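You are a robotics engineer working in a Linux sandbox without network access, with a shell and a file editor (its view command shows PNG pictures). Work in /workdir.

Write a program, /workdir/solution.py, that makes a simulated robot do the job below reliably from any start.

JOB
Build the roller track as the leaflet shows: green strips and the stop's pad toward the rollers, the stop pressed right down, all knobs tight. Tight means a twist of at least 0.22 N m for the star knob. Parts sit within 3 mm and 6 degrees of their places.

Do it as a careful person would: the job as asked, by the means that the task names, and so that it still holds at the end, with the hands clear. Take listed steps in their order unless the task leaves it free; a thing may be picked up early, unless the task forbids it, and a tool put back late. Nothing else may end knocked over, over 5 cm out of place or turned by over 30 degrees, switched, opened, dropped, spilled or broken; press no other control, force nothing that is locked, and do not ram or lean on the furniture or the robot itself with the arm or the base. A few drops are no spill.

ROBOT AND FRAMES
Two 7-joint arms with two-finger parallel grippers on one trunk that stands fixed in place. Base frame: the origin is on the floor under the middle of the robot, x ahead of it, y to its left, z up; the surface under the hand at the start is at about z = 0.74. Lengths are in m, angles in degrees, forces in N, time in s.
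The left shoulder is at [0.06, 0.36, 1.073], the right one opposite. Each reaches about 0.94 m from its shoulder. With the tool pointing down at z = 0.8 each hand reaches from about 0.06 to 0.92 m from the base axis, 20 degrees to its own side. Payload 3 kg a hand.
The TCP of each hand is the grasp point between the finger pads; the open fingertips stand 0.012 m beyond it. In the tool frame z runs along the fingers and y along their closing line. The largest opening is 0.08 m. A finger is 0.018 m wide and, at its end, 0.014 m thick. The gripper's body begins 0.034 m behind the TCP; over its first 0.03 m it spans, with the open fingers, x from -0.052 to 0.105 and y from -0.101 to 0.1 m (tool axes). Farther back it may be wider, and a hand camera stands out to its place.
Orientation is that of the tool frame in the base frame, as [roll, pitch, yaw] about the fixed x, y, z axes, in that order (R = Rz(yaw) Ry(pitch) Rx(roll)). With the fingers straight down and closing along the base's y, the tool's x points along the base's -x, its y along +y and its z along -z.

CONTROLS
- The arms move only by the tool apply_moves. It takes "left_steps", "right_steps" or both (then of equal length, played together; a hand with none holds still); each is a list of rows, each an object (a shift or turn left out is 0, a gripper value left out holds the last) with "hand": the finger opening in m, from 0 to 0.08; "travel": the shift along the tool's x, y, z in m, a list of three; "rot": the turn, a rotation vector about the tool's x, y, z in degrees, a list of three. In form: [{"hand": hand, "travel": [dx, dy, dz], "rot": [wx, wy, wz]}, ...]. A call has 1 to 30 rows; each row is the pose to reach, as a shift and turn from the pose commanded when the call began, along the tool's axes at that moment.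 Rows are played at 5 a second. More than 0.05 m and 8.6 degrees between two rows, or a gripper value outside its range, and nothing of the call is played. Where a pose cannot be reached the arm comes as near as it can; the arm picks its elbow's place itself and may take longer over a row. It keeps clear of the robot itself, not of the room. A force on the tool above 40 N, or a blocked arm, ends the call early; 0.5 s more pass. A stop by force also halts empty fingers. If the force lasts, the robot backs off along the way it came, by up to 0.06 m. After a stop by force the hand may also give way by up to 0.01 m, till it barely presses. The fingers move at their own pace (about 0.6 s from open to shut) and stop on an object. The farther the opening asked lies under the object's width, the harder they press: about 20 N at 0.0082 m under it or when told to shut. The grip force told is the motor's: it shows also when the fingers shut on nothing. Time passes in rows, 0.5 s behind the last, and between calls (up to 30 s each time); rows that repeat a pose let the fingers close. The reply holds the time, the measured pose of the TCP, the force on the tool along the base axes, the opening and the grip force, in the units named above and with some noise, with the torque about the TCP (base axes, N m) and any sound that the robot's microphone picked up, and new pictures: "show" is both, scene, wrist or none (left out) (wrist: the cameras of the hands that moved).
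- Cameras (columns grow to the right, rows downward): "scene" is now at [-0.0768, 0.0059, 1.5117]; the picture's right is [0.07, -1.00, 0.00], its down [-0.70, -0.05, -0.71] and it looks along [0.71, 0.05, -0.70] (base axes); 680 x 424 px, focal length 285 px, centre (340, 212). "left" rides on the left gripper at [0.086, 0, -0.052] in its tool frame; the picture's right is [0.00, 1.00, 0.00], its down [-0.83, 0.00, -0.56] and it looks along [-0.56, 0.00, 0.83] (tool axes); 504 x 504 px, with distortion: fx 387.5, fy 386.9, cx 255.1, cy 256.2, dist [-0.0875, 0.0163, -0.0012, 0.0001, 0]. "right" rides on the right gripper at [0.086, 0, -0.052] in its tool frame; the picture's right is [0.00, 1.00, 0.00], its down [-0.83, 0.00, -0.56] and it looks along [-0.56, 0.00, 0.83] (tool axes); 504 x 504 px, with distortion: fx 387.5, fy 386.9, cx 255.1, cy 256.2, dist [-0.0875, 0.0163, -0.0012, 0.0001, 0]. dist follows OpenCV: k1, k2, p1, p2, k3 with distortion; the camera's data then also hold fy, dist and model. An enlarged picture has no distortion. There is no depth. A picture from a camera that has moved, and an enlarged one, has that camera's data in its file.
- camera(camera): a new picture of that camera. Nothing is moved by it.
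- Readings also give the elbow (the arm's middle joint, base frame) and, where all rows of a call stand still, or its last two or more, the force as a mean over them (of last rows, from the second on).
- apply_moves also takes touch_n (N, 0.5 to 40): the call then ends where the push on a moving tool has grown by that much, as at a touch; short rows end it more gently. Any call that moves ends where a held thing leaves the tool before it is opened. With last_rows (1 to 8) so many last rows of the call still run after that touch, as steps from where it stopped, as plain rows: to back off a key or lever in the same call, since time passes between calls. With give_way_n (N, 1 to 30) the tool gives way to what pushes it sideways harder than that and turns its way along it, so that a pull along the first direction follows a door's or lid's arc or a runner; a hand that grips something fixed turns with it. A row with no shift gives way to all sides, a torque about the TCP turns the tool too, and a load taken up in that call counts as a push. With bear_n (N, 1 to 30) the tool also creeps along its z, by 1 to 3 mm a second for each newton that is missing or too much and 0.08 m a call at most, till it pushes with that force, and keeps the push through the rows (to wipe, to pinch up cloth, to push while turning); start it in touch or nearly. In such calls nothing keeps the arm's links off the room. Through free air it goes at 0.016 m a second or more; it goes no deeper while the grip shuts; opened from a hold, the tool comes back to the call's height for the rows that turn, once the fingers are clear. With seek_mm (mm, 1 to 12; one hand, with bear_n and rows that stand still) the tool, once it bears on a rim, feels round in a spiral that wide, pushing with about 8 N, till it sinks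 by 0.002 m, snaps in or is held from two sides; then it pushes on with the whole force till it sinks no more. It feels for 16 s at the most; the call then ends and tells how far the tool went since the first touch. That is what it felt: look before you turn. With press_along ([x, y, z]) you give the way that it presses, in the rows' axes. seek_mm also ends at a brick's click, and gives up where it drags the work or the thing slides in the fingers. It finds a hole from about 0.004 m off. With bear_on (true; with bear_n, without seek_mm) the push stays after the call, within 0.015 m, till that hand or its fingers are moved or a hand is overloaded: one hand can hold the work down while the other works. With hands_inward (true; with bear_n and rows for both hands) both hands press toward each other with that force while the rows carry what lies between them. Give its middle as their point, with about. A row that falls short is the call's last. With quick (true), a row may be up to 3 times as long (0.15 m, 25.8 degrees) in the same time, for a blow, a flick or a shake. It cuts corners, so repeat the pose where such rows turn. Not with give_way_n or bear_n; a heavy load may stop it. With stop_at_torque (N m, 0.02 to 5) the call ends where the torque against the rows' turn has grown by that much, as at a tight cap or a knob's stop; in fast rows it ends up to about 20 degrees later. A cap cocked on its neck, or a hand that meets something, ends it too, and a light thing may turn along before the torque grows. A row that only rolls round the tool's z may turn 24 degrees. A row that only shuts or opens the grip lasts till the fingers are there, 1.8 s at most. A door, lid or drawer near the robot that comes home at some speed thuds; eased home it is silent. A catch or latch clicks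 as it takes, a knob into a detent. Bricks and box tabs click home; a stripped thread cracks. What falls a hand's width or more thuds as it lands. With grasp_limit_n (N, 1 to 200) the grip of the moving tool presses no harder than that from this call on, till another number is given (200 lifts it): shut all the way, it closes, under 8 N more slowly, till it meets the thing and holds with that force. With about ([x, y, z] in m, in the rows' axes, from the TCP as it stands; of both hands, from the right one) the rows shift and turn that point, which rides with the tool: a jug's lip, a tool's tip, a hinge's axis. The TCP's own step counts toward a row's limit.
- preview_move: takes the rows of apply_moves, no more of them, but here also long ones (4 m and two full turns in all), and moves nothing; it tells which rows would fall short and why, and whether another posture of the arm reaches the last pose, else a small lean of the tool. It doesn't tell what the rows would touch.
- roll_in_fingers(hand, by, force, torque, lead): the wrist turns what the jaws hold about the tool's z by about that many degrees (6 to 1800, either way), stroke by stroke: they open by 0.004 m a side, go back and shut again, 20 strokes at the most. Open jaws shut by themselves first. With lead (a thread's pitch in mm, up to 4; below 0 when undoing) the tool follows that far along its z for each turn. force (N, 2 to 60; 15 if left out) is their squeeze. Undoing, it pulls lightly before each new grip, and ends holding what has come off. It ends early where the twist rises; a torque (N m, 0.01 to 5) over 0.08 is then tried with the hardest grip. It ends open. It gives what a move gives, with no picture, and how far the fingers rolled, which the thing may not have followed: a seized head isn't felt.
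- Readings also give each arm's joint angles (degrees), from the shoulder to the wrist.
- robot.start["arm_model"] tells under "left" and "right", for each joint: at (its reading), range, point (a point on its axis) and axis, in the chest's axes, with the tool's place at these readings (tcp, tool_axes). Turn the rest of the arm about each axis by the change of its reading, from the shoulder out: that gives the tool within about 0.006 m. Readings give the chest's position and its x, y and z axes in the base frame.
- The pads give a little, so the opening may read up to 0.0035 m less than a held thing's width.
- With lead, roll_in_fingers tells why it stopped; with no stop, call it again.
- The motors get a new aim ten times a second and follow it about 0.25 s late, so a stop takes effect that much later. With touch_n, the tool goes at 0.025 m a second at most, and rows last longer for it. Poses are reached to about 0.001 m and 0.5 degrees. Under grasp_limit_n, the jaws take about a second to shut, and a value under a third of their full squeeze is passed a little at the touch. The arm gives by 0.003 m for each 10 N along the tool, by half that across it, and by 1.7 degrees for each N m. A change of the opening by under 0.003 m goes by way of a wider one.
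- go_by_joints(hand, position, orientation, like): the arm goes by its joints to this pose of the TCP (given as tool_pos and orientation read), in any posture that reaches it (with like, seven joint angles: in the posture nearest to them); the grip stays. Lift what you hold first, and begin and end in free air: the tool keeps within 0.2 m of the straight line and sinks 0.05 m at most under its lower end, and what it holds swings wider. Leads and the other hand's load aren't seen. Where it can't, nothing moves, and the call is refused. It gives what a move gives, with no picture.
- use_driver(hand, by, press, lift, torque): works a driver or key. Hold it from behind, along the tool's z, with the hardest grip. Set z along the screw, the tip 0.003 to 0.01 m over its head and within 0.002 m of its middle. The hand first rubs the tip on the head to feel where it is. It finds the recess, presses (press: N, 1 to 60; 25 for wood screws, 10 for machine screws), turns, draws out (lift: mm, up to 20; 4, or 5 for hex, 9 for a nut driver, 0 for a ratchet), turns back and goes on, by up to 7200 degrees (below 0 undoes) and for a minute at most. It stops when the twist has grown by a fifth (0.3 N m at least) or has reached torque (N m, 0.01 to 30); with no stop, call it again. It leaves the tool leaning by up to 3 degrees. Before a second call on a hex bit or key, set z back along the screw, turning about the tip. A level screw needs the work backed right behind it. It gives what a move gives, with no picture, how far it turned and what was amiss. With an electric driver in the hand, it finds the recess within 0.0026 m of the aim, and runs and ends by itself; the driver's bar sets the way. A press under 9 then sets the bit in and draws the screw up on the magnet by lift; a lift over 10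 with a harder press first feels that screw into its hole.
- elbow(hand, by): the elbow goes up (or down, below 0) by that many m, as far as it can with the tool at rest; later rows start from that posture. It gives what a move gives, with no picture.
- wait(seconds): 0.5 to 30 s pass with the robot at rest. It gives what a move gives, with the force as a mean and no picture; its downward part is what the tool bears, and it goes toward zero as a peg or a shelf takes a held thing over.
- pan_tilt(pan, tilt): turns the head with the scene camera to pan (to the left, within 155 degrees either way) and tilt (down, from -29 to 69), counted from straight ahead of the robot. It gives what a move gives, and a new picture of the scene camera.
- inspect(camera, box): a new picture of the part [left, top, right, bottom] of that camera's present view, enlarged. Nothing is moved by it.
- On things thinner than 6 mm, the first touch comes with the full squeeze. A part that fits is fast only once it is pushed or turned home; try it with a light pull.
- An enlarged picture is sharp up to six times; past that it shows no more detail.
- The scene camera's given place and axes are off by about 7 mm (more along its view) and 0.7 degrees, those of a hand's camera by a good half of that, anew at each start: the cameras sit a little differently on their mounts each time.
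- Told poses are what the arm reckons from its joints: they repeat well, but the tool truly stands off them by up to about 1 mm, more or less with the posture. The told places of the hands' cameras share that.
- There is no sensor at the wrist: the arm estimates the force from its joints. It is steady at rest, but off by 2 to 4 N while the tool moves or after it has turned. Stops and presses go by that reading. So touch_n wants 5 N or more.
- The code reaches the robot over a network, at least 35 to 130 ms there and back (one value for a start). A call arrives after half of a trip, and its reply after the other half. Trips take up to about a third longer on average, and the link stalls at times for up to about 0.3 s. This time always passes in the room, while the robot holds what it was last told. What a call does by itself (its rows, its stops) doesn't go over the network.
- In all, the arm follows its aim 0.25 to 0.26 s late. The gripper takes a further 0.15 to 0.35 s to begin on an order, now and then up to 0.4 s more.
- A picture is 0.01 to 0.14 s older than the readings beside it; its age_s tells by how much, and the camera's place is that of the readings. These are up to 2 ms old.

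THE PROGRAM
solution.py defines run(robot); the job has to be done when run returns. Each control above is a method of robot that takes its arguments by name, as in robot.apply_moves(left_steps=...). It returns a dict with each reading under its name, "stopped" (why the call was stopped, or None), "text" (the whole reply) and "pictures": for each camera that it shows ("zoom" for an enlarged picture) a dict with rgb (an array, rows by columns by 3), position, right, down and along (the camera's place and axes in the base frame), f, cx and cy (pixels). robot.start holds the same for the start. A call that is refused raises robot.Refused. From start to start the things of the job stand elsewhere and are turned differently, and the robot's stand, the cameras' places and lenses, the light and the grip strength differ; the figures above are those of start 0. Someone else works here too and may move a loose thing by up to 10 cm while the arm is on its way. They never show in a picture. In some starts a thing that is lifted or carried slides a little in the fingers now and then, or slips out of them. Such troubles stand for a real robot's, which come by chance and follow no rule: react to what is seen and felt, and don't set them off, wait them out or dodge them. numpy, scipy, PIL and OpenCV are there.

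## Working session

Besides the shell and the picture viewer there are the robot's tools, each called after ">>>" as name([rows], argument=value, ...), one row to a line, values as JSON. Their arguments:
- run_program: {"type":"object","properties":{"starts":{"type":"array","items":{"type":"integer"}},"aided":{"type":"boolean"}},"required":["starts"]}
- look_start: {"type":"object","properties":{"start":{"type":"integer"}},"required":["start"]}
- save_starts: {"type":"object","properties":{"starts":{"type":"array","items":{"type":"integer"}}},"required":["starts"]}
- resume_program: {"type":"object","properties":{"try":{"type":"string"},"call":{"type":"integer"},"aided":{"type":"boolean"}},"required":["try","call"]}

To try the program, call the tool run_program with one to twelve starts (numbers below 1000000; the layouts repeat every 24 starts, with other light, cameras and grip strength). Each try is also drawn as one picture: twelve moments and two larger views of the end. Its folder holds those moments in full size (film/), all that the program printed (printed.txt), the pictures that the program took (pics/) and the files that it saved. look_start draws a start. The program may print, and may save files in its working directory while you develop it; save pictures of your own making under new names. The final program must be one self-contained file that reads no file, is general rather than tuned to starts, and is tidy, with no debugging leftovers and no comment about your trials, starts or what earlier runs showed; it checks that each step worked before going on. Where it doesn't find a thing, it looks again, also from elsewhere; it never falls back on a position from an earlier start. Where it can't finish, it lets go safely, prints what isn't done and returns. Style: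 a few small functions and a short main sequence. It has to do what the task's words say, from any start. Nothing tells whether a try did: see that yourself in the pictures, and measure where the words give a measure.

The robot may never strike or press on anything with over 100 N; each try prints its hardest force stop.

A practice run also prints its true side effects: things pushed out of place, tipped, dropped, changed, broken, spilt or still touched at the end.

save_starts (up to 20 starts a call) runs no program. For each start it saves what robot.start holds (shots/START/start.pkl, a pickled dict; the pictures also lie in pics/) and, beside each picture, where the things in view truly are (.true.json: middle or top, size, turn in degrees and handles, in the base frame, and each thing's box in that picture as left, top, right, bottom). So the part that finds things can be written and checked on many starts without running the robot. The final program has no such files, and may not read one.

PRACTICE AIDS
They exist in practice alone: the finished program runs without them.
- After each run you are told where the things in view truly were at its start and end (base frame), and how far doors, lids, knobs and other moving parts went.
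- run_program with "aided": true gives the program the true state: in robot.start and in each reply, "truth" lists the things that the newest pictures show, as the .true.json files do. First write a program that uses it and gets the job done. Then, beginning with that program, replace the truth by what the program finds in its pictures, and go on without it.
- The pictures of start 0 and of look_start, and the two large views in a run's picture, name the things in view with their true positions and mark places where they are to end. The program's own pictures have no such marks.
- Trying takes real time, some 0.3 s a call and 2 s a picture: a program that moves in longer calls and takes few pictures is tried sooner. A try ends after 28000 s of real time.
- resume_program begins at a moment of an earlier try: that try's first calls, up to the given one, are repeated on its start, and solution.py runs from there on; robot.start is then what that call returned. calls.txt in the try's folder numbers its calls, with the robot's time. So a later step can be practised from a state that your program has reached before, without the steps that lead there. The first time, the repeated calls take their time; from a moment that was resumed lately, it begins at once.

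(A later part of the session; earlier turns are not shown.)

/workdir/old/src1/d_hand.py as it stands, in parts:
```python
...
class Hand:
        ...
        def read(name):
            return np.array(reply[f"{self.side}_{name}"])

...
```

>>> run_program(starts=[144,145,146,147,148,149,150,151,152,153,154,155])

```text
start 144: the program ran to its end; ended at 1817 s after 915 calls; force stops 0; side effects: none; picture: runs/049_start144/film.png
truly, at the start (base frame, m): steel roller middle [0.714, 0.352, 0.76], turned -75.0 degrees; steel roller middle [0.743, 0.24, 0.76], turned -75.0 degrees; steel roller middle [0.813, -0.246, 0.76], turned -86.0 degrees; steel roller middle [0.817, -0.303, 0.76], turned -86.0 degrees; brake roller middle [0.729, 0.296, 0.76], turned -75.0 degrees; steel roller middle [0.82, -0.361, 0.76], turned -86.0 degrees; guide rail middle [0.554, 0.192, 0.75], turned -85.0 degrees; guide rail middle [0.606, -0.182, 0.75], turned -92.0 degrees; star knob middle [0.702, -0.509, 0.751], turned -118.0 degrees; star knob middle [0.66, -0.434, 0.751], turned -118.0 degrees; star knob middle [0.783, -0.434, 0.751], turned -103.0 degrees; star knob middle [0.9, -0.448, 0.751], turned -125.0 degrees; end stop middle [0.724, 0.467, 0.766], turned -83.0 degrees; roller cradle middle [0.817, -0.303, 0.749], turned -86.0 degrees; roller cradle middle [0.729, 0.296, 0.749], turned -75.0 degrees
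truly, at the end (base frame, m): steel roller middle [0.827, 0.096, 0.78], turned -90.0 degrees; steel roller middle [0.827, 0.152, 0.78], turned -90.0 degrees; steel roller middle [0.827, -0.016, 0.78], turned -90.0 degrees; steel roller middle [0.828, 0.04, 0.78], turned -90.0 degrees; brake roller middle [0.827, -0.072, 0.78], turned -90.0 degrees; steel roller middle [0.827, -0.128, 0.78], turned -90.0 degrees; guide rail middle [0.903, 0.012, 0.8], turned 90.0 degrees; guide rail middle [0.751, 0.012, 0.8], turned -90.0 degrees; star knob middle [0.748, 0.124, 0.821], turned -33.0 degrees; star knob middle [0.906, 0.124, 0.821], turned -180.0 degrees; star knob middle [0.748, -0.1, 0.821], turned -5.0 degrees; star knob middle [0.906, -0.1, 0.821], turned -102.0 degrees; end stop middle [0.827, -0.174, 0.802], turned -90.0 degrees; roller cradle middle [0.728, 0.298, 0.749], turned -76.0 degrees; roller cradle middle [0.817, -0.304, 0.749], turned -86.0 degrees
start_knob: stopped in row 21 (right hand): the held thing left the tool; the commanded pose is now the measured one
start_knob: the fingers don't get round the knob
The roller track is built.

start 145: the program ran to its end; ended at 1657 s after 866 calls; force stops 0; side effects: none; picture: runs/049_start145/film.png
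truly, at the start (base frame, m): steel roller middle [0.779, 0.354, 0.76], turned -95.0 degrees; steel roller middle [0.769, 0.239, 0.76], turned -95.0 degrees; steel roller middle [0.836, -0.239, 0.76], turned -98.0 degrees; steel roller middle [0.828, -0.297, 0.76], turned -98.0 degrees; brake roller middle [0.774, 0.296, 0.76], turned -95.0 degrees; steel roller middle [0.821, -0.354, 0.76], turned -98.0 degrees; guide rail middle [0.624, 0.258, 0.75], turned -84.0 degrees; guide rail middle [0.63, -0.207, 0.75], turned -98.0 degrees; star knob middle [0.586, -0.445, 0.751], turned -94.0 degrees; star knob middle [0.702, -0.359, 0.751], turned -100.0 degrees; star knob middle [0.697, -0.45, 0.751], turned -97.0 degrees; star knob middle [0.904, -0.47, 0.751], turned -72.0 degrees; end stop middle [0.817, 0.468, 0.766], turned -121.0 degrees; roller cradle middle [0.774, 0.296, 0.749], turned -95.0 degrees
truly, at the end (base frame, m): steel roller middle [0.827, 0.096, 0.78], turned -90.0 degrees; steel roller middle [0.828, 0.152, 0.78], turned -90.0 degrees; steel roller middle [0.827, -0.128, 0.78], turned -90.0 degrees; steel roller middle [0.827, -0.016, 0.78], turned -90.0 degrees; brake roller middle [0.827, -0.072, 0.78], turned -90.0 degrees; steel roller middle [0.827, 0.04, 0.78], turned -90.0 degrees; guide rail middle [0.903, 0.012, 0.8], turned 90.0 degrees; guide rail middle [0.751, 0.012, 0.8], turned -90.0 degrees; star knob middle [0.748, -0.1, 0.821], turned -8.0 degrees; star knob middle [0.906, 0.124, 0.821], turned 177.0 degrees; star knob middle [0.748, 0.124, 0.821], turned -90.0 degrees; star knob middle [0.906, -0.1, 0.821], turned -91.0 degrees; end stop middle [0.827, -0.174, 0.802], turned -90.0 degrees; roller cradle middle [0.774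, 0.297, 0.749], turned -95.0 degrees; roller cradle middle [0.828, -0.297, 0.749], turned -97.0 degrees
The roller track is built.

start 146: the program ran to its end; ended at 2807 s after 910 calls; force stops 0; side effects: none; picture: runs/049_start146/film.png
truly, at the start (base frame, m): steel roller middle [0.728, 0.368, 0.76], turned -95.0 degrees; steel roller middle [0.718, 0.253, 0.76], turned -95.0 degrees; steel roller middle [0.723, -0.257, 0.76], turned -96.0 degrees; steel roller middle [0.717, -0.315, 0.76], turned -96.0 degrees; brake roller middle [0.723, 0.31, 0.76], turned -95.0 degrees; steel roller middle [0.71, -0.372, 0.76], turned -96.0 degrees; guide rail middle [0.574, 0.295, 0.75], turned -92.0 degrees; guide rail middle [0.552, -0.247, 0.75], turned -85.0 degrees; star knob middle [0.68, -0.506, 0.751], turned -100.0 degrees; star knob middle [0.716, -0.44, 0.751], turned -103.0 degrees; star knob middle [0.847, -0.329, 0.751], turned -60.0 degrees; star knob middle [0.91, -0.398, 0.751], turned -118.0 degrees; end stop middle [0.854, 0.484, 0.766], turned -105.0 degrees; roller cradle middle [0.723, 0.31, 0.749], turned -95.0 degrees; roller cradle middle [0.717, -0.315, 0.749], turned -96.0 degrees
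truly, at the end (base frame, m): steel roller middle [0.827, 0.096, 0.78], turned -90.0 degrees; steel roller middle [0.827, 0.152, 0.78], turned -90.0 degrees; steel roller middle [0.827, -0.128, 0.78], turned -90.0 degrees; steel roller middle [0.828, -0.016, 0.78], turned -90.0 degrees; brake roller middle [0.827, -0.072, 0.78], turned -90.0 degrees; steel roller middle [0.828, 0.04, 0.78], turned -90.0 degrees; guide rail middle [0.903, 0.012, 0.8], turned 90.0 degrees; guide rail middle [0.751, 0.012, 0.8], turned -90.0 degrees; star knob middle [0.906, 0.124, 0.821], turned 177.0 degrees; star knob middle [0.748, -0.1, 0.821], turned -7.0 degrees; star knob middle [0.748, 0.124, 0.821], turned -40.0 degrees; star knob middle [0.949, -0.256, 0.753], turned -60.0 degrees; end stop middle [0.827, -0.174, 0.802], turned -90.0 degrees; roller cradle middle [0.717, -0.313, 0.749], turned -96.0 degrees; roller cradle middle [0.723, 0.307, 0.749], turned -94.0 degrees
pass_stop: stopped in row 7 (left hand): the held thing left the tool; the commanded pose is now the measured one
start_knob: the knob isn't seen where it should be
start_knob: stopped in row 16 (right hand): the held thing left the tool; the commanded pose is now the measured one
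start_knob: no loose knob is found within reach
start_knob: no loose knob is found within reach
start_knob: no loose knob is found within reach
start_knob: no loose knob is found within reach
start_knob: no loose knob is found within reach
start_knob: no loose knob is found within reach
start_knob: no loose knob is found within reach
start_knob: no loose knob is found within reach
start_knob: no loose knob is found within reach
Not done: start_knob, tighten_knob

start 147: the program ran to its end; ended at 2030 s after 1000 calls; force stops 8, the hardest at 48 N; side effects: none; picture: runs/049_start147/film.png
truly, at the start (base frame, m): steel roller middle [0.845, 0.357, 0.76], turned -116.0 degrees; steel roller middle [0.794, 0.252, 0.76], turned -116.0 degrees; steel roller middle [0.712, -0.254, 0.76], turned -90.0 degrees; steel roller middle [0.713, -0.312, 0.76], turned -90.0 degrees; brake roller middle [0.819, 0.304, 0.76], turned -116.0 degrees; steel roller middle [0.713, -0.37, 0.76], turned -90.0 degrees; guide rail middle [0.588, 0.271, 0.75], turned -101.0 degrees; guide rail middle [0.577, -0.242, 0.75], turned -96.0 degrees; star knob middle [0.624, -0.45, 0.751], turned -106.0 degrees; star knob middle [0.725, -0.5, 0.751], turned -80.0 degrees; star knob middle [0.851, -0.335, 0.751], turned -51.0 degrees; star knob middle [0.853, -0.483, 0.751], turned -106.0 degrees; end stop middle [0.754, 0.457, 0.766], turned -66.0 degrees; roller cradle middle [0.713, -0.312, 0.749], turned -90.0 degrees; roller cradle middle [0.819, 0.304, 0.749], turned -116.0 degrees
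truly, at the end (base frame, m): steel roller middle [0.826, 0.096, 0.78], turned -90.0 degrees; steel roller middle [0.827, 0.152, 0.78], turned -90.0 degrees; steel roller middle [0.827, 0.04, 0.78], turned -90.0 degrees; steel roller middle [0.827, -0.016, 0.78], turned -90.0 degrees; brake roller middle [0.828, -0.072, 0.78], turned -90.0 degrees; steel roller middle [0.827, -0.129, 0.78], turned 90.0 degrees; guide rail middle [0.904, 0.012, 0.8], turned 90.0 degrees; guide rail middle [0.75, 0.012, 0.8], turned -90.0 degrees; star knob middle [0.906, 0.124, 0.821], turned 116.0 degrees; star knob middle [0.748, -0.1, 0.821], turned 57.0 degrees; star knob middle [0.748, 0.124, 0.821], turned -34.0 degrees; star knob middle [0.906, -0.1, 0.821], turned -91.0 degrees; end stop middle [0.827, -0.174, 0.802], turned -90.0 degrees; roller cradle middle [0.713, -0.312, 0.749], turned -90.0 degrees; roller cradle middle [0.82, 0.3, 0.749], turned -113.0 degrees
fit_roller: stopped in row 19 (right hand): the held thing left the tool; the commanded pose is now the measured one
fit_roller: stopped in row 4 (left hand): the force on the tool passed its limit at 44 N (the readings are from after the stop); the commanded pose is now the measured one
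fit_roller: stopped in row 3 (left hand): the force on the tool passed its limit at 48 N (the readings are from after the stop); the commanded pose is now the measured one
fit_roller: stopped in row 3 (left hand): the force on the tool passed its limit at 46 N (the readings are from after the stop); the commanded pose is now the measured one
fit_roller: stopped in row 2 (left hand): the force on the tool passed its limit at 42 N (the readings are from after the stop); the commanded pose is now the measured one
fit_roller: stopped in row 4 (left hand): the force on the tool passed its limit at 46 N (the readings are from after the stop); the commanded pose is now the measured one
fit_roller: stopped in row 4 (left hand): the force on the tool passed its limit at 46 N (the readings are from after the stop); the commanded pose is now the measured one
fit_roller: stopped in row 4 (left hand): the force on the tool passed its limit at 44 N (the readings are from after the stop); the commanded pose is now the measured one
fit_roller: stopped in row 4 (left hand): the force on the tool passed its limit at 47 N (the readings are from after the stop); the commanded pose is now the measured one
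pass_knob: the knob has slipped out
The roller track is built.

start 148: the program ran to its end; ended at 1777 s after 893 calls; force stops 0; side effects: none; picture: runs/049_start148/film.png
truly, at the start (base frame, m): steel roller middle [0.798, 0.369, 0.76], turned -102.0 degrees; steel roller middle [0.774, 0.256, 0.76], turned -102.0 degrees; steel roller middle [0.779, -0.262, 0.76], turned -93.0 degrees; steel roller middle [0.776, -0.319, 0.76], turned -93.0 degrees; brake roller middle [0.786, 0.313, 0.76], turned -102.0 degrees; steel roller middle [0.773, -0.377, 0.76], turned -93.0 degrees; guide rail middle [0.597, 0.291, 0.75], turned -68.0 degrees; guide rail middle [0.589, -0.263, 0.75], turned -88.0 degrees; star knob middle [0.649, -0.412, 0.751], turned -76.0 degrees; star knob middle [0.708, -0.493, 0.751], turned -94.0 degrees; star knob middle [0.798, -0.498, 0.751], turned -90.0 degrees; star knob middle [0.893, -0.374, 0.751], turned -108.0 degrees; end stop middle [0.826, 0.45, 0.766], turned -85.0 degrees; roller cradle middle [0.776, -0.319, 0.749], turned -93.0 degrees; roller cradle middle [0.786, 0.313, 0.749], turned -102.0 degrees
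truly, at the end (base frame, m): steel roller middle [0.827, 0.152, 0.78], turned -90.0 degrees; steel roller middle [0.826, 0.096, 0.78], turned -90.0 degrees; steel roller middle [0.828, -0.128, 0.78], turned -90.0 degrees; steel roller middle [0.828, -0.016, 0.78], turned -90.0 degrees; brake roller middle [0.827, -0.072, 0.78], turned -90.0 degrees; steel roller middle [0.827, 0.04, 0.78], turned -90.0 degrees; guide rail middle [0.904, 0.012, 0.8], turned 90.0 degrees; guide rail middle [0.751, 0.011, 0.8], turned -90.0 degrees; star knob middle [0.906, 0.124, 0.821], turned -126.0 degrees; star knob middle [0.748, -0.1, 0.821], turned -6.0 degrees; star knob middle [0.748, 0.124, 0.821], turned -92.0 degrees; star knob middle [0.906, -0.1, 0.821], turned -90.0 degrees; end stop middle [0.827, -0.174, 0.802], turned -90.0 degrees; roller cradle middle [0.776, -0.32, 0.749], turned -93.0 degrees; roller cradle middle [0.787, 0.314, 0.749], turned -102.0 degrees
start_knob: the knob's thread hasn't taken
start_knob: the knob's thread hasn't taken
The roller track is built.

start 149: the program ran to its end; ended at 1662 s after 863 calls; force stops 0; side effects: none; picture: runs/049_start149/film.png
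truly, at the start (base frame, m): steel roller middle [0.755, 0.371, 0.76], turned -83.0 degrees; steel roller middle [0.77, 0.256, 0.76], turned -83.0 degrees; steel roller middle [0.767, -0.247, 0.76], turned -98.0 degrees; steel roller middle [0.759, -0.305, 0.76], turned -98.0 degrees; brake roller middle [0.762, 0.314, 0.76], turned -83.0 degrees; steel roller middle [0.75, -0.362, 0.76], turned -98.0 degrees; guide rail middle [0.573, 0.246, 0.75], turned -94.0 degrees; guide rail middle [0.586, -0.297, 0.75], turned -79.0 degrees; star knob middle [0.737, -0.516, 0.751], turned -82.0 degrees; star knob middle [0.714, -0.438, 0.751], turned -92.0 degrees; star knob middle [0.793, -0.451, 0.751], turned -78.0 degrees; star knob middle [0.878, -0.442, 0.751], turned -64.0 degrees; end stop middle [0.749, 0.455, 0.766], turned -98.0 degrees; roller cradle middle [0.762, 0.314, 0.749], turned -83.0 degrees; roller cradle middle [0.759, -0.305, 0.749], turned -98.0 degrees
truly, at the end (base frame, m): steel roller middle [0.827, 0.096, 0.78], turned -90.0 degrees; steel roller middle [0.828, 0.152, 0.78], turned -90.0 degrees; steel roller middle [0.826, -0.128, 0.78], turned -90.0 degrees; steel roller middle [0.827, -0.016, 0.78], turned -90.0 degrees; brake roller middle [0.826, -0.072, 0.78], turned -90.0 degrees; steel roller middle [0.827, 0.039, 0.78], turned -90.0 degrees; guide rail middle [0.903, 0.012, 0.8], turned 90.0 degrees; guide rail middle [0.751, 0.012, 0.8], turned -90.0 degrees; star knob middle [0.748, -0.1, 0.821], turned 57.0 degrees; star knob middle [0.906, 0.124, 0.821], turned 178.0 degrees; star knob middle [0.748, 0.124, 0.821], turned -88.0 degrees; star knob middle [0.906, -0.1, 0.821], turned -27.0 degrees; end stop middle [0.827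, -0.174, 0.802], turned -90.0 degrees; roller cradle middle [0.759, -0.305, 0.749], turned -98.0 degrees; roller cradle middle [0.762, 0.314, 0.749], turned -83.0 degrees
The roller track is built.

start 150: the program ran to its end; ended at 1731 s after 909 calls; force stops 1, the hardest at 40 N; side effects: none; picture: runs/049_start150/film.png
truly, at the start (base frame, m): steel roller middle [0.783, 0.378, 0.76], turned -88.0 degrees; steel roller middle [0.786, 0.262, 0.76], turned -88.0 degrees; steel roller middle [0.774, -0.25, 0.76], turned -106.0 degrees; steel roller middle [0.759, -0.306, 0.76], turned -106.0 degrees; brake roller middle [0.785, 0.32, 0.76], turned -88.0 degrees; steel roller middle [0.743, -0.361, 0.76], turned -106.0 degrees; guide rail middle [0.615, 0.156, 0.75], turned -82.0 degrees; guide rail middle [0.585, -0.186, 0.75], turned -89.0 degrees; star knob middle [0.599, -0.451, 0.751], turned -87.0 degrees; star knob middle [0.654, -0.476, 0.751], turned -121.0 degrees; star knob middle [0.784, -0.466, 0.751], turned -107.0 degrees; star knob middle [0.889, -0.418, 0.751], turned -112.0 degrees; end stop middle [0.79, 0.469, 0.766], turned -56.0 degrees; roller cradle middle [0.785, 0.32, 0.749], turned -88.0 degrees; roller cradle middle [0.759, -0.306, 0.749], turned -106.0 degrees
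truly, at the end (base frame, m): steel roller middle [0.827, 0.096, 0.78], turned -90.0 degrees; steel roller middle [0.827, 0.151, 0.78], turned -90.0 degrees; steel roller middle [0.826, -0.129, 0.78], turned -90.0 degrees; steel roller middle [0.827, -0.016, 0.78], turned -90.0 degrees; brake roller middle [0.827, -0.072, 0.78], turned -90.0 degrees; steel roller middle [0.826, 0.04, 0.78], turned -90.0 degrees; guide rail middle [0.904, 0.012, 0.8], turned 90.0 degrees; guide rail middle [0.751, 0.012, 0.8], turned -90.0 degrees; star knob middle [0.906, 0.124, 0.821], turned -119.0 degrees; star knob middle [0.748, -0.1, 0.821], turned 1.0 degrees; star knob middle [0.748, 0.124, 0.821], turned -90.0 degrees; star knob middle [0.906, -0.1, 0.821], turned -86.0 degrees; end stop middle [0.827, -0.174, 0.802], turned -90.0 degrees; roller cradle middle [0.758, -0.307, 0.749], turned -105.0 degrees; roller cradle middle [0.785, 0.324, 0.749], turned -89.0 degrees
fit_near_rail: the rail isn't seen where it should be
fit_near_rail: stopped in row 6 (right hand): the force on the tool passed its limit at 40 N (the readings are from after the stop); the commanded pose is now the measured one
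The roller track is built.

start 151: the program ran to its end; ended at 1818 s after 883 calls; force stops 0; side effects: none; picture: runs/049_start151/film.png
truly, at the start (base frame, m): steel roller middle [0.826, 0.338, 0.76], turned -92.0 degrees; steel roller middle [0.823, 0.222, 0.76], turned -92.0 degrees; steel roller middle [0.819, -0.257, 0.76], turned -74.0 degrees; steel roller middle [0.836, -0.313, 0.76], turned -74.0 degrees; brake roller middle [0.825, 0.28, 0.76], turned -92.0 degrees; steel roller middle [0.852, -0.369, 0.76], turned -74.0 degrees; guide rail middle [0.598, 0.239, 0.75], turned -105.0 degrees; guide rail middle [0.592, -0.342, 0.75], turned -98.0 degrees; star knob middle [0.669, -0.423, 0.751], turned -91.0 degrees; star knob middle [0.829, -0.507, 0.751], turned -114.0 degrees; star knob middle [0.788, -0.449, 0.751], turned -96.0 degrees; star knob middle [0.727, -0.465, 0.751], turned -113.0 degrees; end stop middle [0.721, 0.465, 0.766], turned -129.0 degrees; roller cradle middle [0.836, -0.313, 0.749], turned -74.0 degrees
truly, at the end (base frame, m): steel roller middle [0.827, 0.096, 0.78], turned -90.0 degrees; steel roller middle [0.828, 0.152, 0.78], turned -90.0 degrees; steel roller middle [0.829, 0.04, 0.78], turned -90.0 degrees; steel roller middle [0.826, -0.129, 0.78], turned -90.0 degrees; brake roller middle [0.828, -0.072, 0.78], turned -90.0 degrees; steel roller middle [0.827, -0.016, 0.78], turned -90.0 degrees; guide rail middle [0.903, 0.011, 0.8], turned 90.0 degrees; guide rail middle [0.751, 0.011, 0.8], turned -90.0 degrees; star knob middle [0.906, 0.124, 0.821], turned -130.0 degrees; star knob middle [0.906, -0.1, 0.821], turned -96.0 degrees; star knob middle [0.748, 0.124, 0.821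], turned -97.0 degrees; star knob middle [0.748, -0.1, 0.821], turned -106.0 degrees; end stop middle [0.827, -0.174, 0.802], turned -90.0 degrees; roller cradle middle [0.835, -0.312, 0.749], turned -73.0 degrees; roller cradle middle [0.824, 0.277, 0.749], turned -91.0 degrees
pass_knob: the knob isn't seen where it should be
The roller track is built.

start 152: the program ran to its end; ended at 1735 s after 848 calls; force stops 0; side effects: none; picture: runs/049_start152/film.png
truly, at the start (base frame, m): steel roller middle [0.752, 0.363, 0.76], turned -93.0 degrees; steel roller middle [0.745, 0.247, 0.76], turned -93.0 degrees; steel roller middle [0.736, -0.248, 0.76], turned -91.0 degrees; steel roller middle [0.735, -0.306, 0.76], turned -91.0 degrees; brake roller middle [0.748, 0.305, 0.76], turned -93.0 degrees; steel roller middle [0.734, -0.364, 0.76], turned -91.0 degrees; guide rail middle [0.633, 0.183, 0.75], turned -91.0 degrees; guide rail middle [0.59, -0.202, 0.75], turned -90.0 degrees; star knob middle [0.563, -0.431, 0.751], turned -99.0 degrees; star knob middle [0.686, -0.457, 0.751], turned -107.0 degrees; star knob middle [0.766, -0.488, 0.751], turned -112.0 degrees; star knob middle [0.864, -0.33, 0.751], turned -103.0 degrees; end stop middle [0.657, 0.447, 0.766], turned -79.0 degrees; roller cradle middle [0.748, 0.305, 0.749], turned -93.0 degrees; roller cradle middle [0.735, -0.306, 0.749], turned -91.0 degrees
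truly, at the end (base frame, m): steel roller middle [0.828, 0.096, 0.78], turned -90.0 degrees; steel roller middle [0.827, 0.152, 0.78], turned -90.0 degrees; steel roller middle [0.827, -0.129, 0.78], turned -90.0 degrees; steel roller middle [0.827, -0.016, 0.78], turned -90.0 degrees; brake roller middle [0.828, -0.072, 0.78], turned -90.0 degrees; steel roller middle [0.827, 0.04, 0.78], turned -90.0 degrees; guide rail middle [0.903, 0.012, 0.8], turned 90.0 degrees; guide rail middle [0.75, 0.012, 0.8], turned -90.0 degrees; star knob middle [0.906, 0.124, 0.821], turned -172.0 degrees; star knob middle [0.748, -0.1, 0.821], turned 6.0 degrees; star knob middle [0.748, 0.124, 0.821], turned -84.0 degrees; star knob middle [0.906, -0.1, 0.821], turned -82.0 degrees; end stop middle [0.827, -0.174, 0.802], turned -90.0 degrees; roller cradle middle [0.735, -0.304, 0.749], turned -91.0 degrees; roller cradle middle [0.748, 0.303, 0.749], turned -93.0 degrees
The roller track is built.

start 153: the program ran to its end; ended at 1726 s after 898 calls; force stops 0; side effects: none; picture: runs/049_start153/film.png
truly, at the start (base frame, m): steel roller middle [0.8, 0.353, 0.76], turned -104.0 degrees; steel roller middle [0.772, 0.241, 0.76], turned -104.0 degrees; steel roller middle [0.721, -0.242, 0.76], turned -92.0 degrees; steel roller middle [0.719, -0.3, 0.76], turned -92.0 degrees; brake roller middle [0.786, 0.297, 0.76], turned -104.0 degrees; steel roller middle [0.717, -0.358, 0.76], turned -92.0 degrees; guide rail middle [0.63, 0.306, 0.75], turned -90.0 degrees; guide rail middle [0.576, -0.251, 0.75], turned -95.0 degrees; star knob middle [0.638, -0.446, 0.751], turned -64.0 degrees; star knob middle [0.842, -0.35, 0.751],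 turned -72.0 degrees; star knob middle [0.778, -0.474, 0.751], turned -71.0 degrees; star knob middle [0.886, -0.451, 0.751], turned -96.0 degrees; end stop middle [0.754, 0.464, 0.766], turned -86.0 degrees; roller cradle middle [0.719, -0.3, 0.749], turned -92.0 degrees; roller cradle middle [0.786, 0.297, 0.749], turned -104.0 degrees
truly, at the end (base frame, m): steel roller middle [0.827, 0.152, 0.78], turned -90.0 degrees; steel roller middle [0.827, 0.096, 0.78], turned -90.0 degrees; steel roller middle [0.827, -0.129, 0.78], turned -90.0 degrees; steel roller middle [0.827, -0.016, 0.78], turned -90.0 degrees; brake roller middle [0.827, -0.072, 0.78], turned -90.0 degrees; steel roller middle [0.827, 0.04, 0.78], turned -90.0 degrees; guide rail middle [0.903, 0.011, 0.8], turned 90.0 degrees; guide rail middle [0.751, 0.011, 0.8], turned -90.0 degrees; star knob middle [0.906, 0.124, 0.821], turned -135.0 degrees; star knob middle [0.748, 0.124, 0.821], turned -97.0 degrees; star knob middle [0.748, -0.1, 0.821], turned 49.0 degrees; star knob middle [0.906, -0.1, 0.821], turned -104.0 degrees; end stop middle [0.827, -0.174, 0.802], turned -90.0 degrees; roller cradle middle [0.719, -0.299, 0.749], turned -92.0 degrees; roller cradle middle [0.785, 0.294, 0.749], turned -104.0 degrees
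The roller track is built.

start 154: the program ran to its end; ended at 1873 s after 899 calls; force stops 0; side effects: none; picture: runs/049_start154/film.png
truly, at the start (base frame, m): steel roller middle [0.736, 0.354, 0.76], turned -88.0 degrees; steel roller middle [0.74, 0.238, 0.76], turned -88.0 degrees; steel roller middle [0.791, -0.268, 0.76], turned -78.0 degrees; steel roller middle [0.803, -0.324, 0.76], turned -78.0 degrees; brake roller middle [0.738, 0.296, 0.76], turned -88.0 degrees; steel roller middle [0.815, -0.381, 0.76], turned -78.0 degrees; guide rail middle [0.622, 0.186, 0.75], turned -90.0 degrees; guide rail middle [0.596, -0.178, 0.75], turned -100.0 degrees; star knob middle [0.571, -0.392, 0.751], turned -99.0 degrees; star knob middle [0.712, -0.472, 0.751], turned -59.0 degrees; star knob middle [0.784, -0.495, 0.751], turned -112.0 degrees; star knob middle [0.867, -0.484, 0.751], turned -55.0 degrees; end stop middle [0.673, 0.433, 0.766], turned -96.0 degrees; roller cradle middle [0.738, 0.296, 0.749], turned -88.0 degrees; roller cradle middle [0.803, -0.324, 0.749], turned -78.0 degrees
truly, at the end (base frame, m): steel roller middle [0.826, 0.096, 0.78], turned -90.0 degrees; steel roller middle [0.828, 0.152, 0.78], turned -90.0 degrees; steel roller middle [0.827, 0.04, 0.78], turned -90.0 degrees; steel roller middle [0.827, -0.016, 0.78], turned -90.0 degrees; brake roller middle [0.827, -0.072, 0.78], turned -90.0 degrees; steel roller middle [0.828, -0.128, 0.78], turned -90.0 degrees; guide rail middle [0.903, 0.012, 0.8], turned 90.0 degrees; guide rail middle [0.751, 0.012, 0.8], turned -90.0 degrees; star knob middle [0.906, 0.124, 0.821], turned 40.0 degrees; star knob middle [0.748, -0.1, 0.821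], turned 44.0 degrees; star knob middle [0.748, 0.124, 0.821], turned -100.0 degrees; star knob middle [0.906, -0.1, 0.821], turned -43.0 degrees; end stop middle [0.827, -0.174, 0.802], turned -90.0 degrees; roller cradle middle [0.738, 0.294, 0.749], turned -88.0 degrees; roller cradle middle [0.803, -0.324, 0.749], turned -78.0 degrees
start_knob: stopped in row 12 (left hand): the held thing left the tool; the commanded pose is now the measured one
The roller track is built.

start 155: the program ran to its end; ended at 1801 s after 889 calls; force stops 0; side effects: none; picture: runs/049_start155/film.png
truly, at the start (base frame, m): steel roller middle [0.758, 0.348, 0.76], turned -68.0 degrees; steel roller middle [0.801, 0.24, 0.76], turned -68.0 degrees; steel roller middle [0.837, -0.237, 0.76], turned -93.0 degrees; steel roller middle [0.833, -0.295, 0.76], turned -93.0 degrees; brake roller middle [0.779, 0.294, 0.76], turned -68.0 degrees; steel roller middle [0.83, -0.353, 0.76], turned -93.0 degrees; guide rail middle [0.563, 0.192, 0.75], turned -90.0 degrees; guide rail middle [0.583, -0.236, 0.75], turned -105.0 degrees; star knob middle [0.66, -0.431, 0.751], turned -88.0 degrees; star knob middle [0.687, -0.338, 0.751], turned -127.0 degrees; star knob middle [0.721, -0.47, 0.751], turned -116.0 degrees; star knob middle [0.797, -0.433, 0.751], turned -66.0 degrees; end stop middle [0.848, 0.473, 0.766], turned -65.0 degrees; roller cradle middle [0.779, 0.294, 0.749], turned -68.0 degrees; roller cradle middle [0.833, -0.295, 0.749], turned -93.0 degrees
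truly, at the end (base frame, m): steel roller middle [0.827, 0.096, 0.78], turned -90.0 degrees; steel roller middle [0.827, 0.152, 0.78], turned -90.0 degrees; steel roller middle [0.828, -0.016, 0.78], turned -90.0 degrees; steel roller middle [0.827, -0.128, 0.78], turned -90.0 degrees; brake roller middle [0.828, -0.072, 0.78], turned -90.0 degrees; steel roller middle [0.828, 0.04, 0.78], turned -90.0 degrees; guide rail middle [0.903, 0.011, 0.8], turned 90.0 degrees; guide rail middle [0.751, 0.012, 0.8], turned -90.0 degrees; star knob middle [0.906, 0.124, 0.821], turned -123.0 degrees; star knob middle [0.748, -0.1, 0.821], turned -2.0 degrees; star knob middle [0.748, 0.124, 0.821], turned -87.0 degrees; star knob middle [0.906, -0.1, 0.821], turned -29.0 degrees; end stop middle [0.827, -0.174, 0.802], turned -90.0 degrees; roller cradle middle [0.78, 0.292, 0.749], turned -68.0 degrees; roller cradle middle [0.835, -0.295, 0.749], turned -93.0 degrees
fit_roller: the fingers don't get round the steel roller
The roller track is built.
```

```bash
cd /workdir && cmp solution.py tmp/final_049.py && echo same && wc -l solution.py && python -c "import ast;ast.parse(open('solution.py').read());print('ok')" && grep -nE "open\(|imwrite|\.save\(|truth|pickle" solution.py; tail -15 runs/049_start146/printed.txt; echo ----; cat runs/049_start147/printed.txt | tail -30; ls runs/049_start146 runs/049_start146/pics | tail -30
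```

```text
same
1106 solution.py
ok
pass_stop: stopped in row 7 (left hand): the held thing left the tool; the commanded pose is now the measured one
start_knob: the knob isn't seen where it should be
start_knob: stopped in row 16 (right hand): the held thing left the tool; the commanded pose is now the measured one
start_knob: no loose knob is found within reach
start_knob: no loose knob is found within reach
start_knob: no loose knob is found within reach
start_knob: no loose knob is found within reach
start_knob: no loose knob is found within reach
start_knob: no loose knob is found within reach
start_knob: no loose knob is found within reach
start_knob: no loose knob is found within reach
start_knob: no loose knob is found within reach
Not done: start_knob, tighten_knob
----
fit_roller: stopped in row 19 (right hand): the held thing left the tool; the commanded pose is now the measured one
fit_roller: stopped in row 4 (left hand): the force on the tool passed its limit at 44 N (the readings are from after the stop); the commanded pose is now the measured one
fit_roller: stopped in row 3 (left hand): the force on the tool passed its limit at 48 N (the readings are from after the stop); the commanded pose is now the measured one
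fit_roller: stopped in row 3 (left hand): the force on the tool passed its limit at 46 N (the readings are from after the stop); the commanded pose is now the measured one
fit_roller: stopped in row 2 (left hand): the force on the tool passed its limit at 42 N (the readings are from after the stop); the commanded pose is now the measured one
fit_roller: stopped in row 4 (left hand): the force on the tool passed its limit at 46 N (the readings are from after the stop); the commanded pose is now the measured one
fit_roller: stopped in row 4 (left hand): the force on the tool passed its limit at 46 N (the readings are from after the stop); the commanded pose is now the measured one
fit_roller: stopped in row 4 (left hand): the force on the tool passed its limit at 44 N (the readings are from after the stop); the commanded pose is now the measured one
fit_roller: stopped in row 4 (left hand): the force on the tool passed its limit at 47 N (the readings are from after the stop); the commanded pose is now the measured one
pass_knob: the knob has slipped out
The roller track is built.
945_right.json
945_right.png
947_right.json
947_right.png
950_right.json
950_right.png
952_right.json
952_right.png
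954_right.json
954_right.png
957_right.json
957_right.png
962_right.json
962_right.png
964_right.json
964_right.png
966_right.json
966_right.png
968_right.json
968_right.png
970_right.json
970_right.png
973_right.json
973_right.png
975_right.json
975_right.png
977_right.json
977_right.png
980_right.json
980_right.png
```

View /workdir/runs/049_start146/film.png

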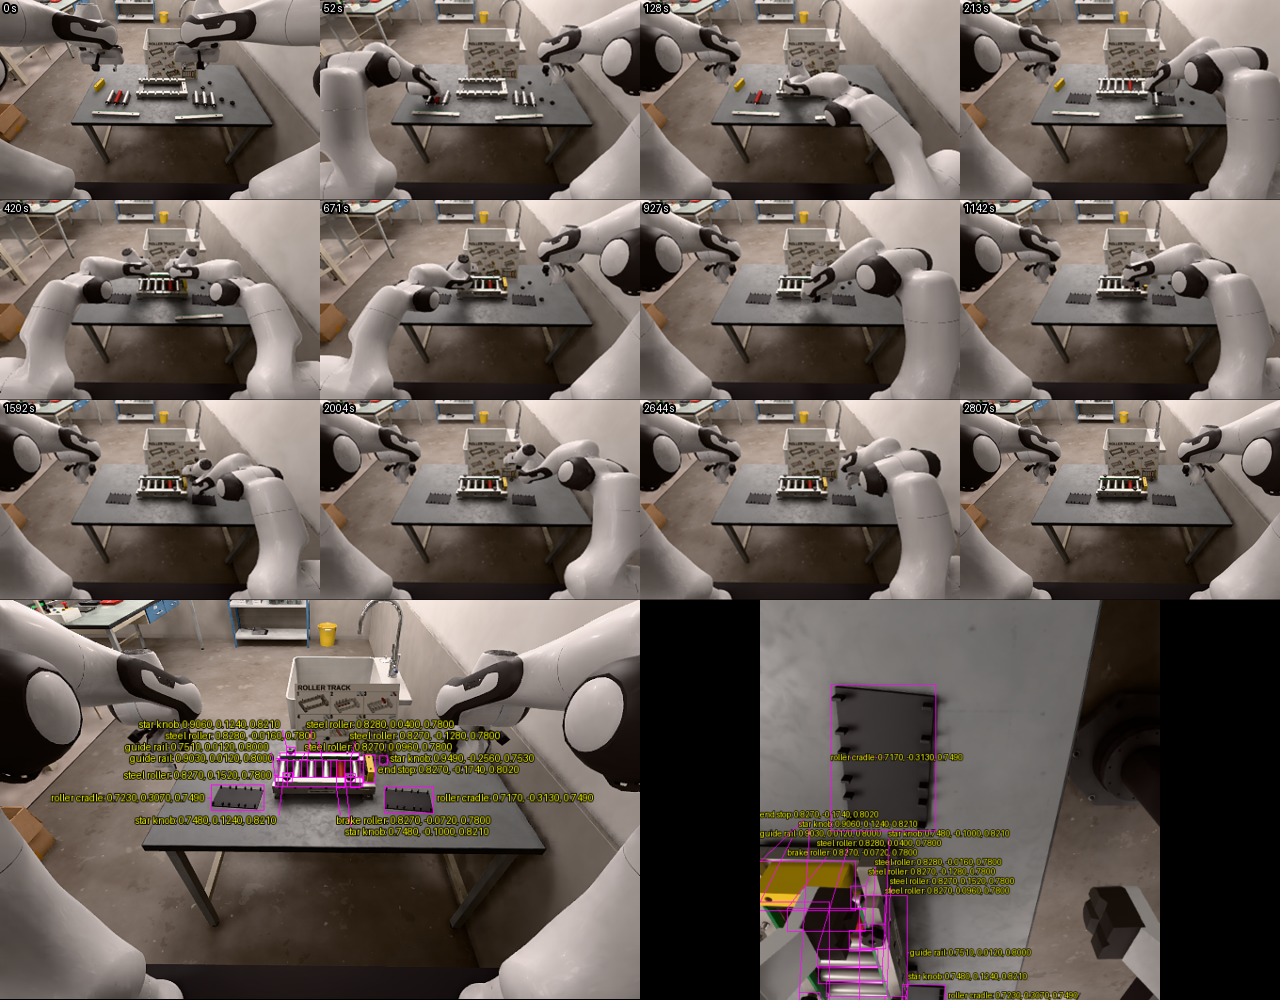

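```bash
cd /workdir && grep -nE "force|left the tool" runs/049_start147/calls.txt | cut -c1-220 | head -20; sed -n 1,5p runs/049_start147/calls.txt | cut -c1-200; cat dev/pf; for s in $(seq 144 155); do echo "$s: $(tail -1 runs/049_start$s/printed.txt)"; done
```

```text
1 1.1 s wait
2 2.2 s wait
3 5.4 s go_by_joints
4 7.2 s apply_moves
5 7.3 s camera
#!/usr/bin/env python3
# montage by file number: pf cols scale RUN n n n
import sys,glob,cv2,numpy as np
cols,sc=int(sys.argv[1]),float(sys.argv[2]); ims=[]
for a in sys.argv[3:]:
    if '_' in a: run=a.replace('_','_start'); continue
    im=cv2.resize(cv2.imread(glob.glob(f'/workdir/runs/{run}/pics/{int(a):03d}_*.png')[0]),(int(504*sc),)*2,interpolation=cv2.INTER_CUBIC); cv2.putText(im,a,(3,14),0,.5,(0,255,255),1); ims.append(im)
ims+=[0*ims[0]]*(-len(ims)%cols)
cv2.imwrite('/workdir/tmp/m.jpg',np.vstack([np.hstack(ims[i:i+cols]) for i in range(0,len(ims),cols)]))
144: The roller track is built.
145: The roller track is built.
146: Not done: start_knob, tighten_knob
147: The roller track is built.
148: The roller track is built.
149: The roller track is built.
150: The roller track is built.
151: The roller track is built.
152: The roller track is built.
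153: The roller track is built.
154: The roller track is built.
155: The roller track is built.
```

View /workdir/runs/049_start147/film.png

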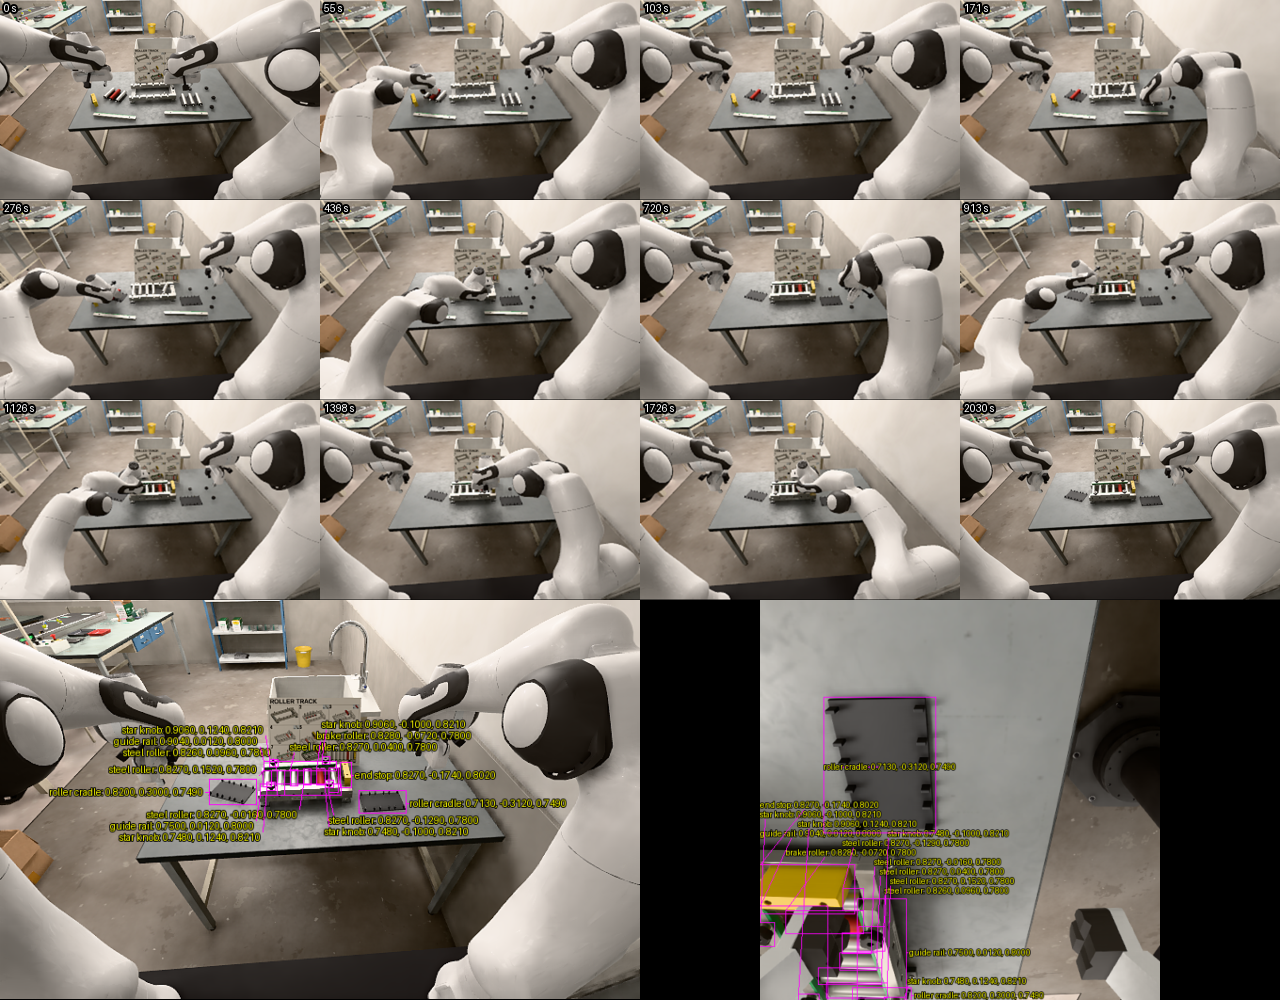

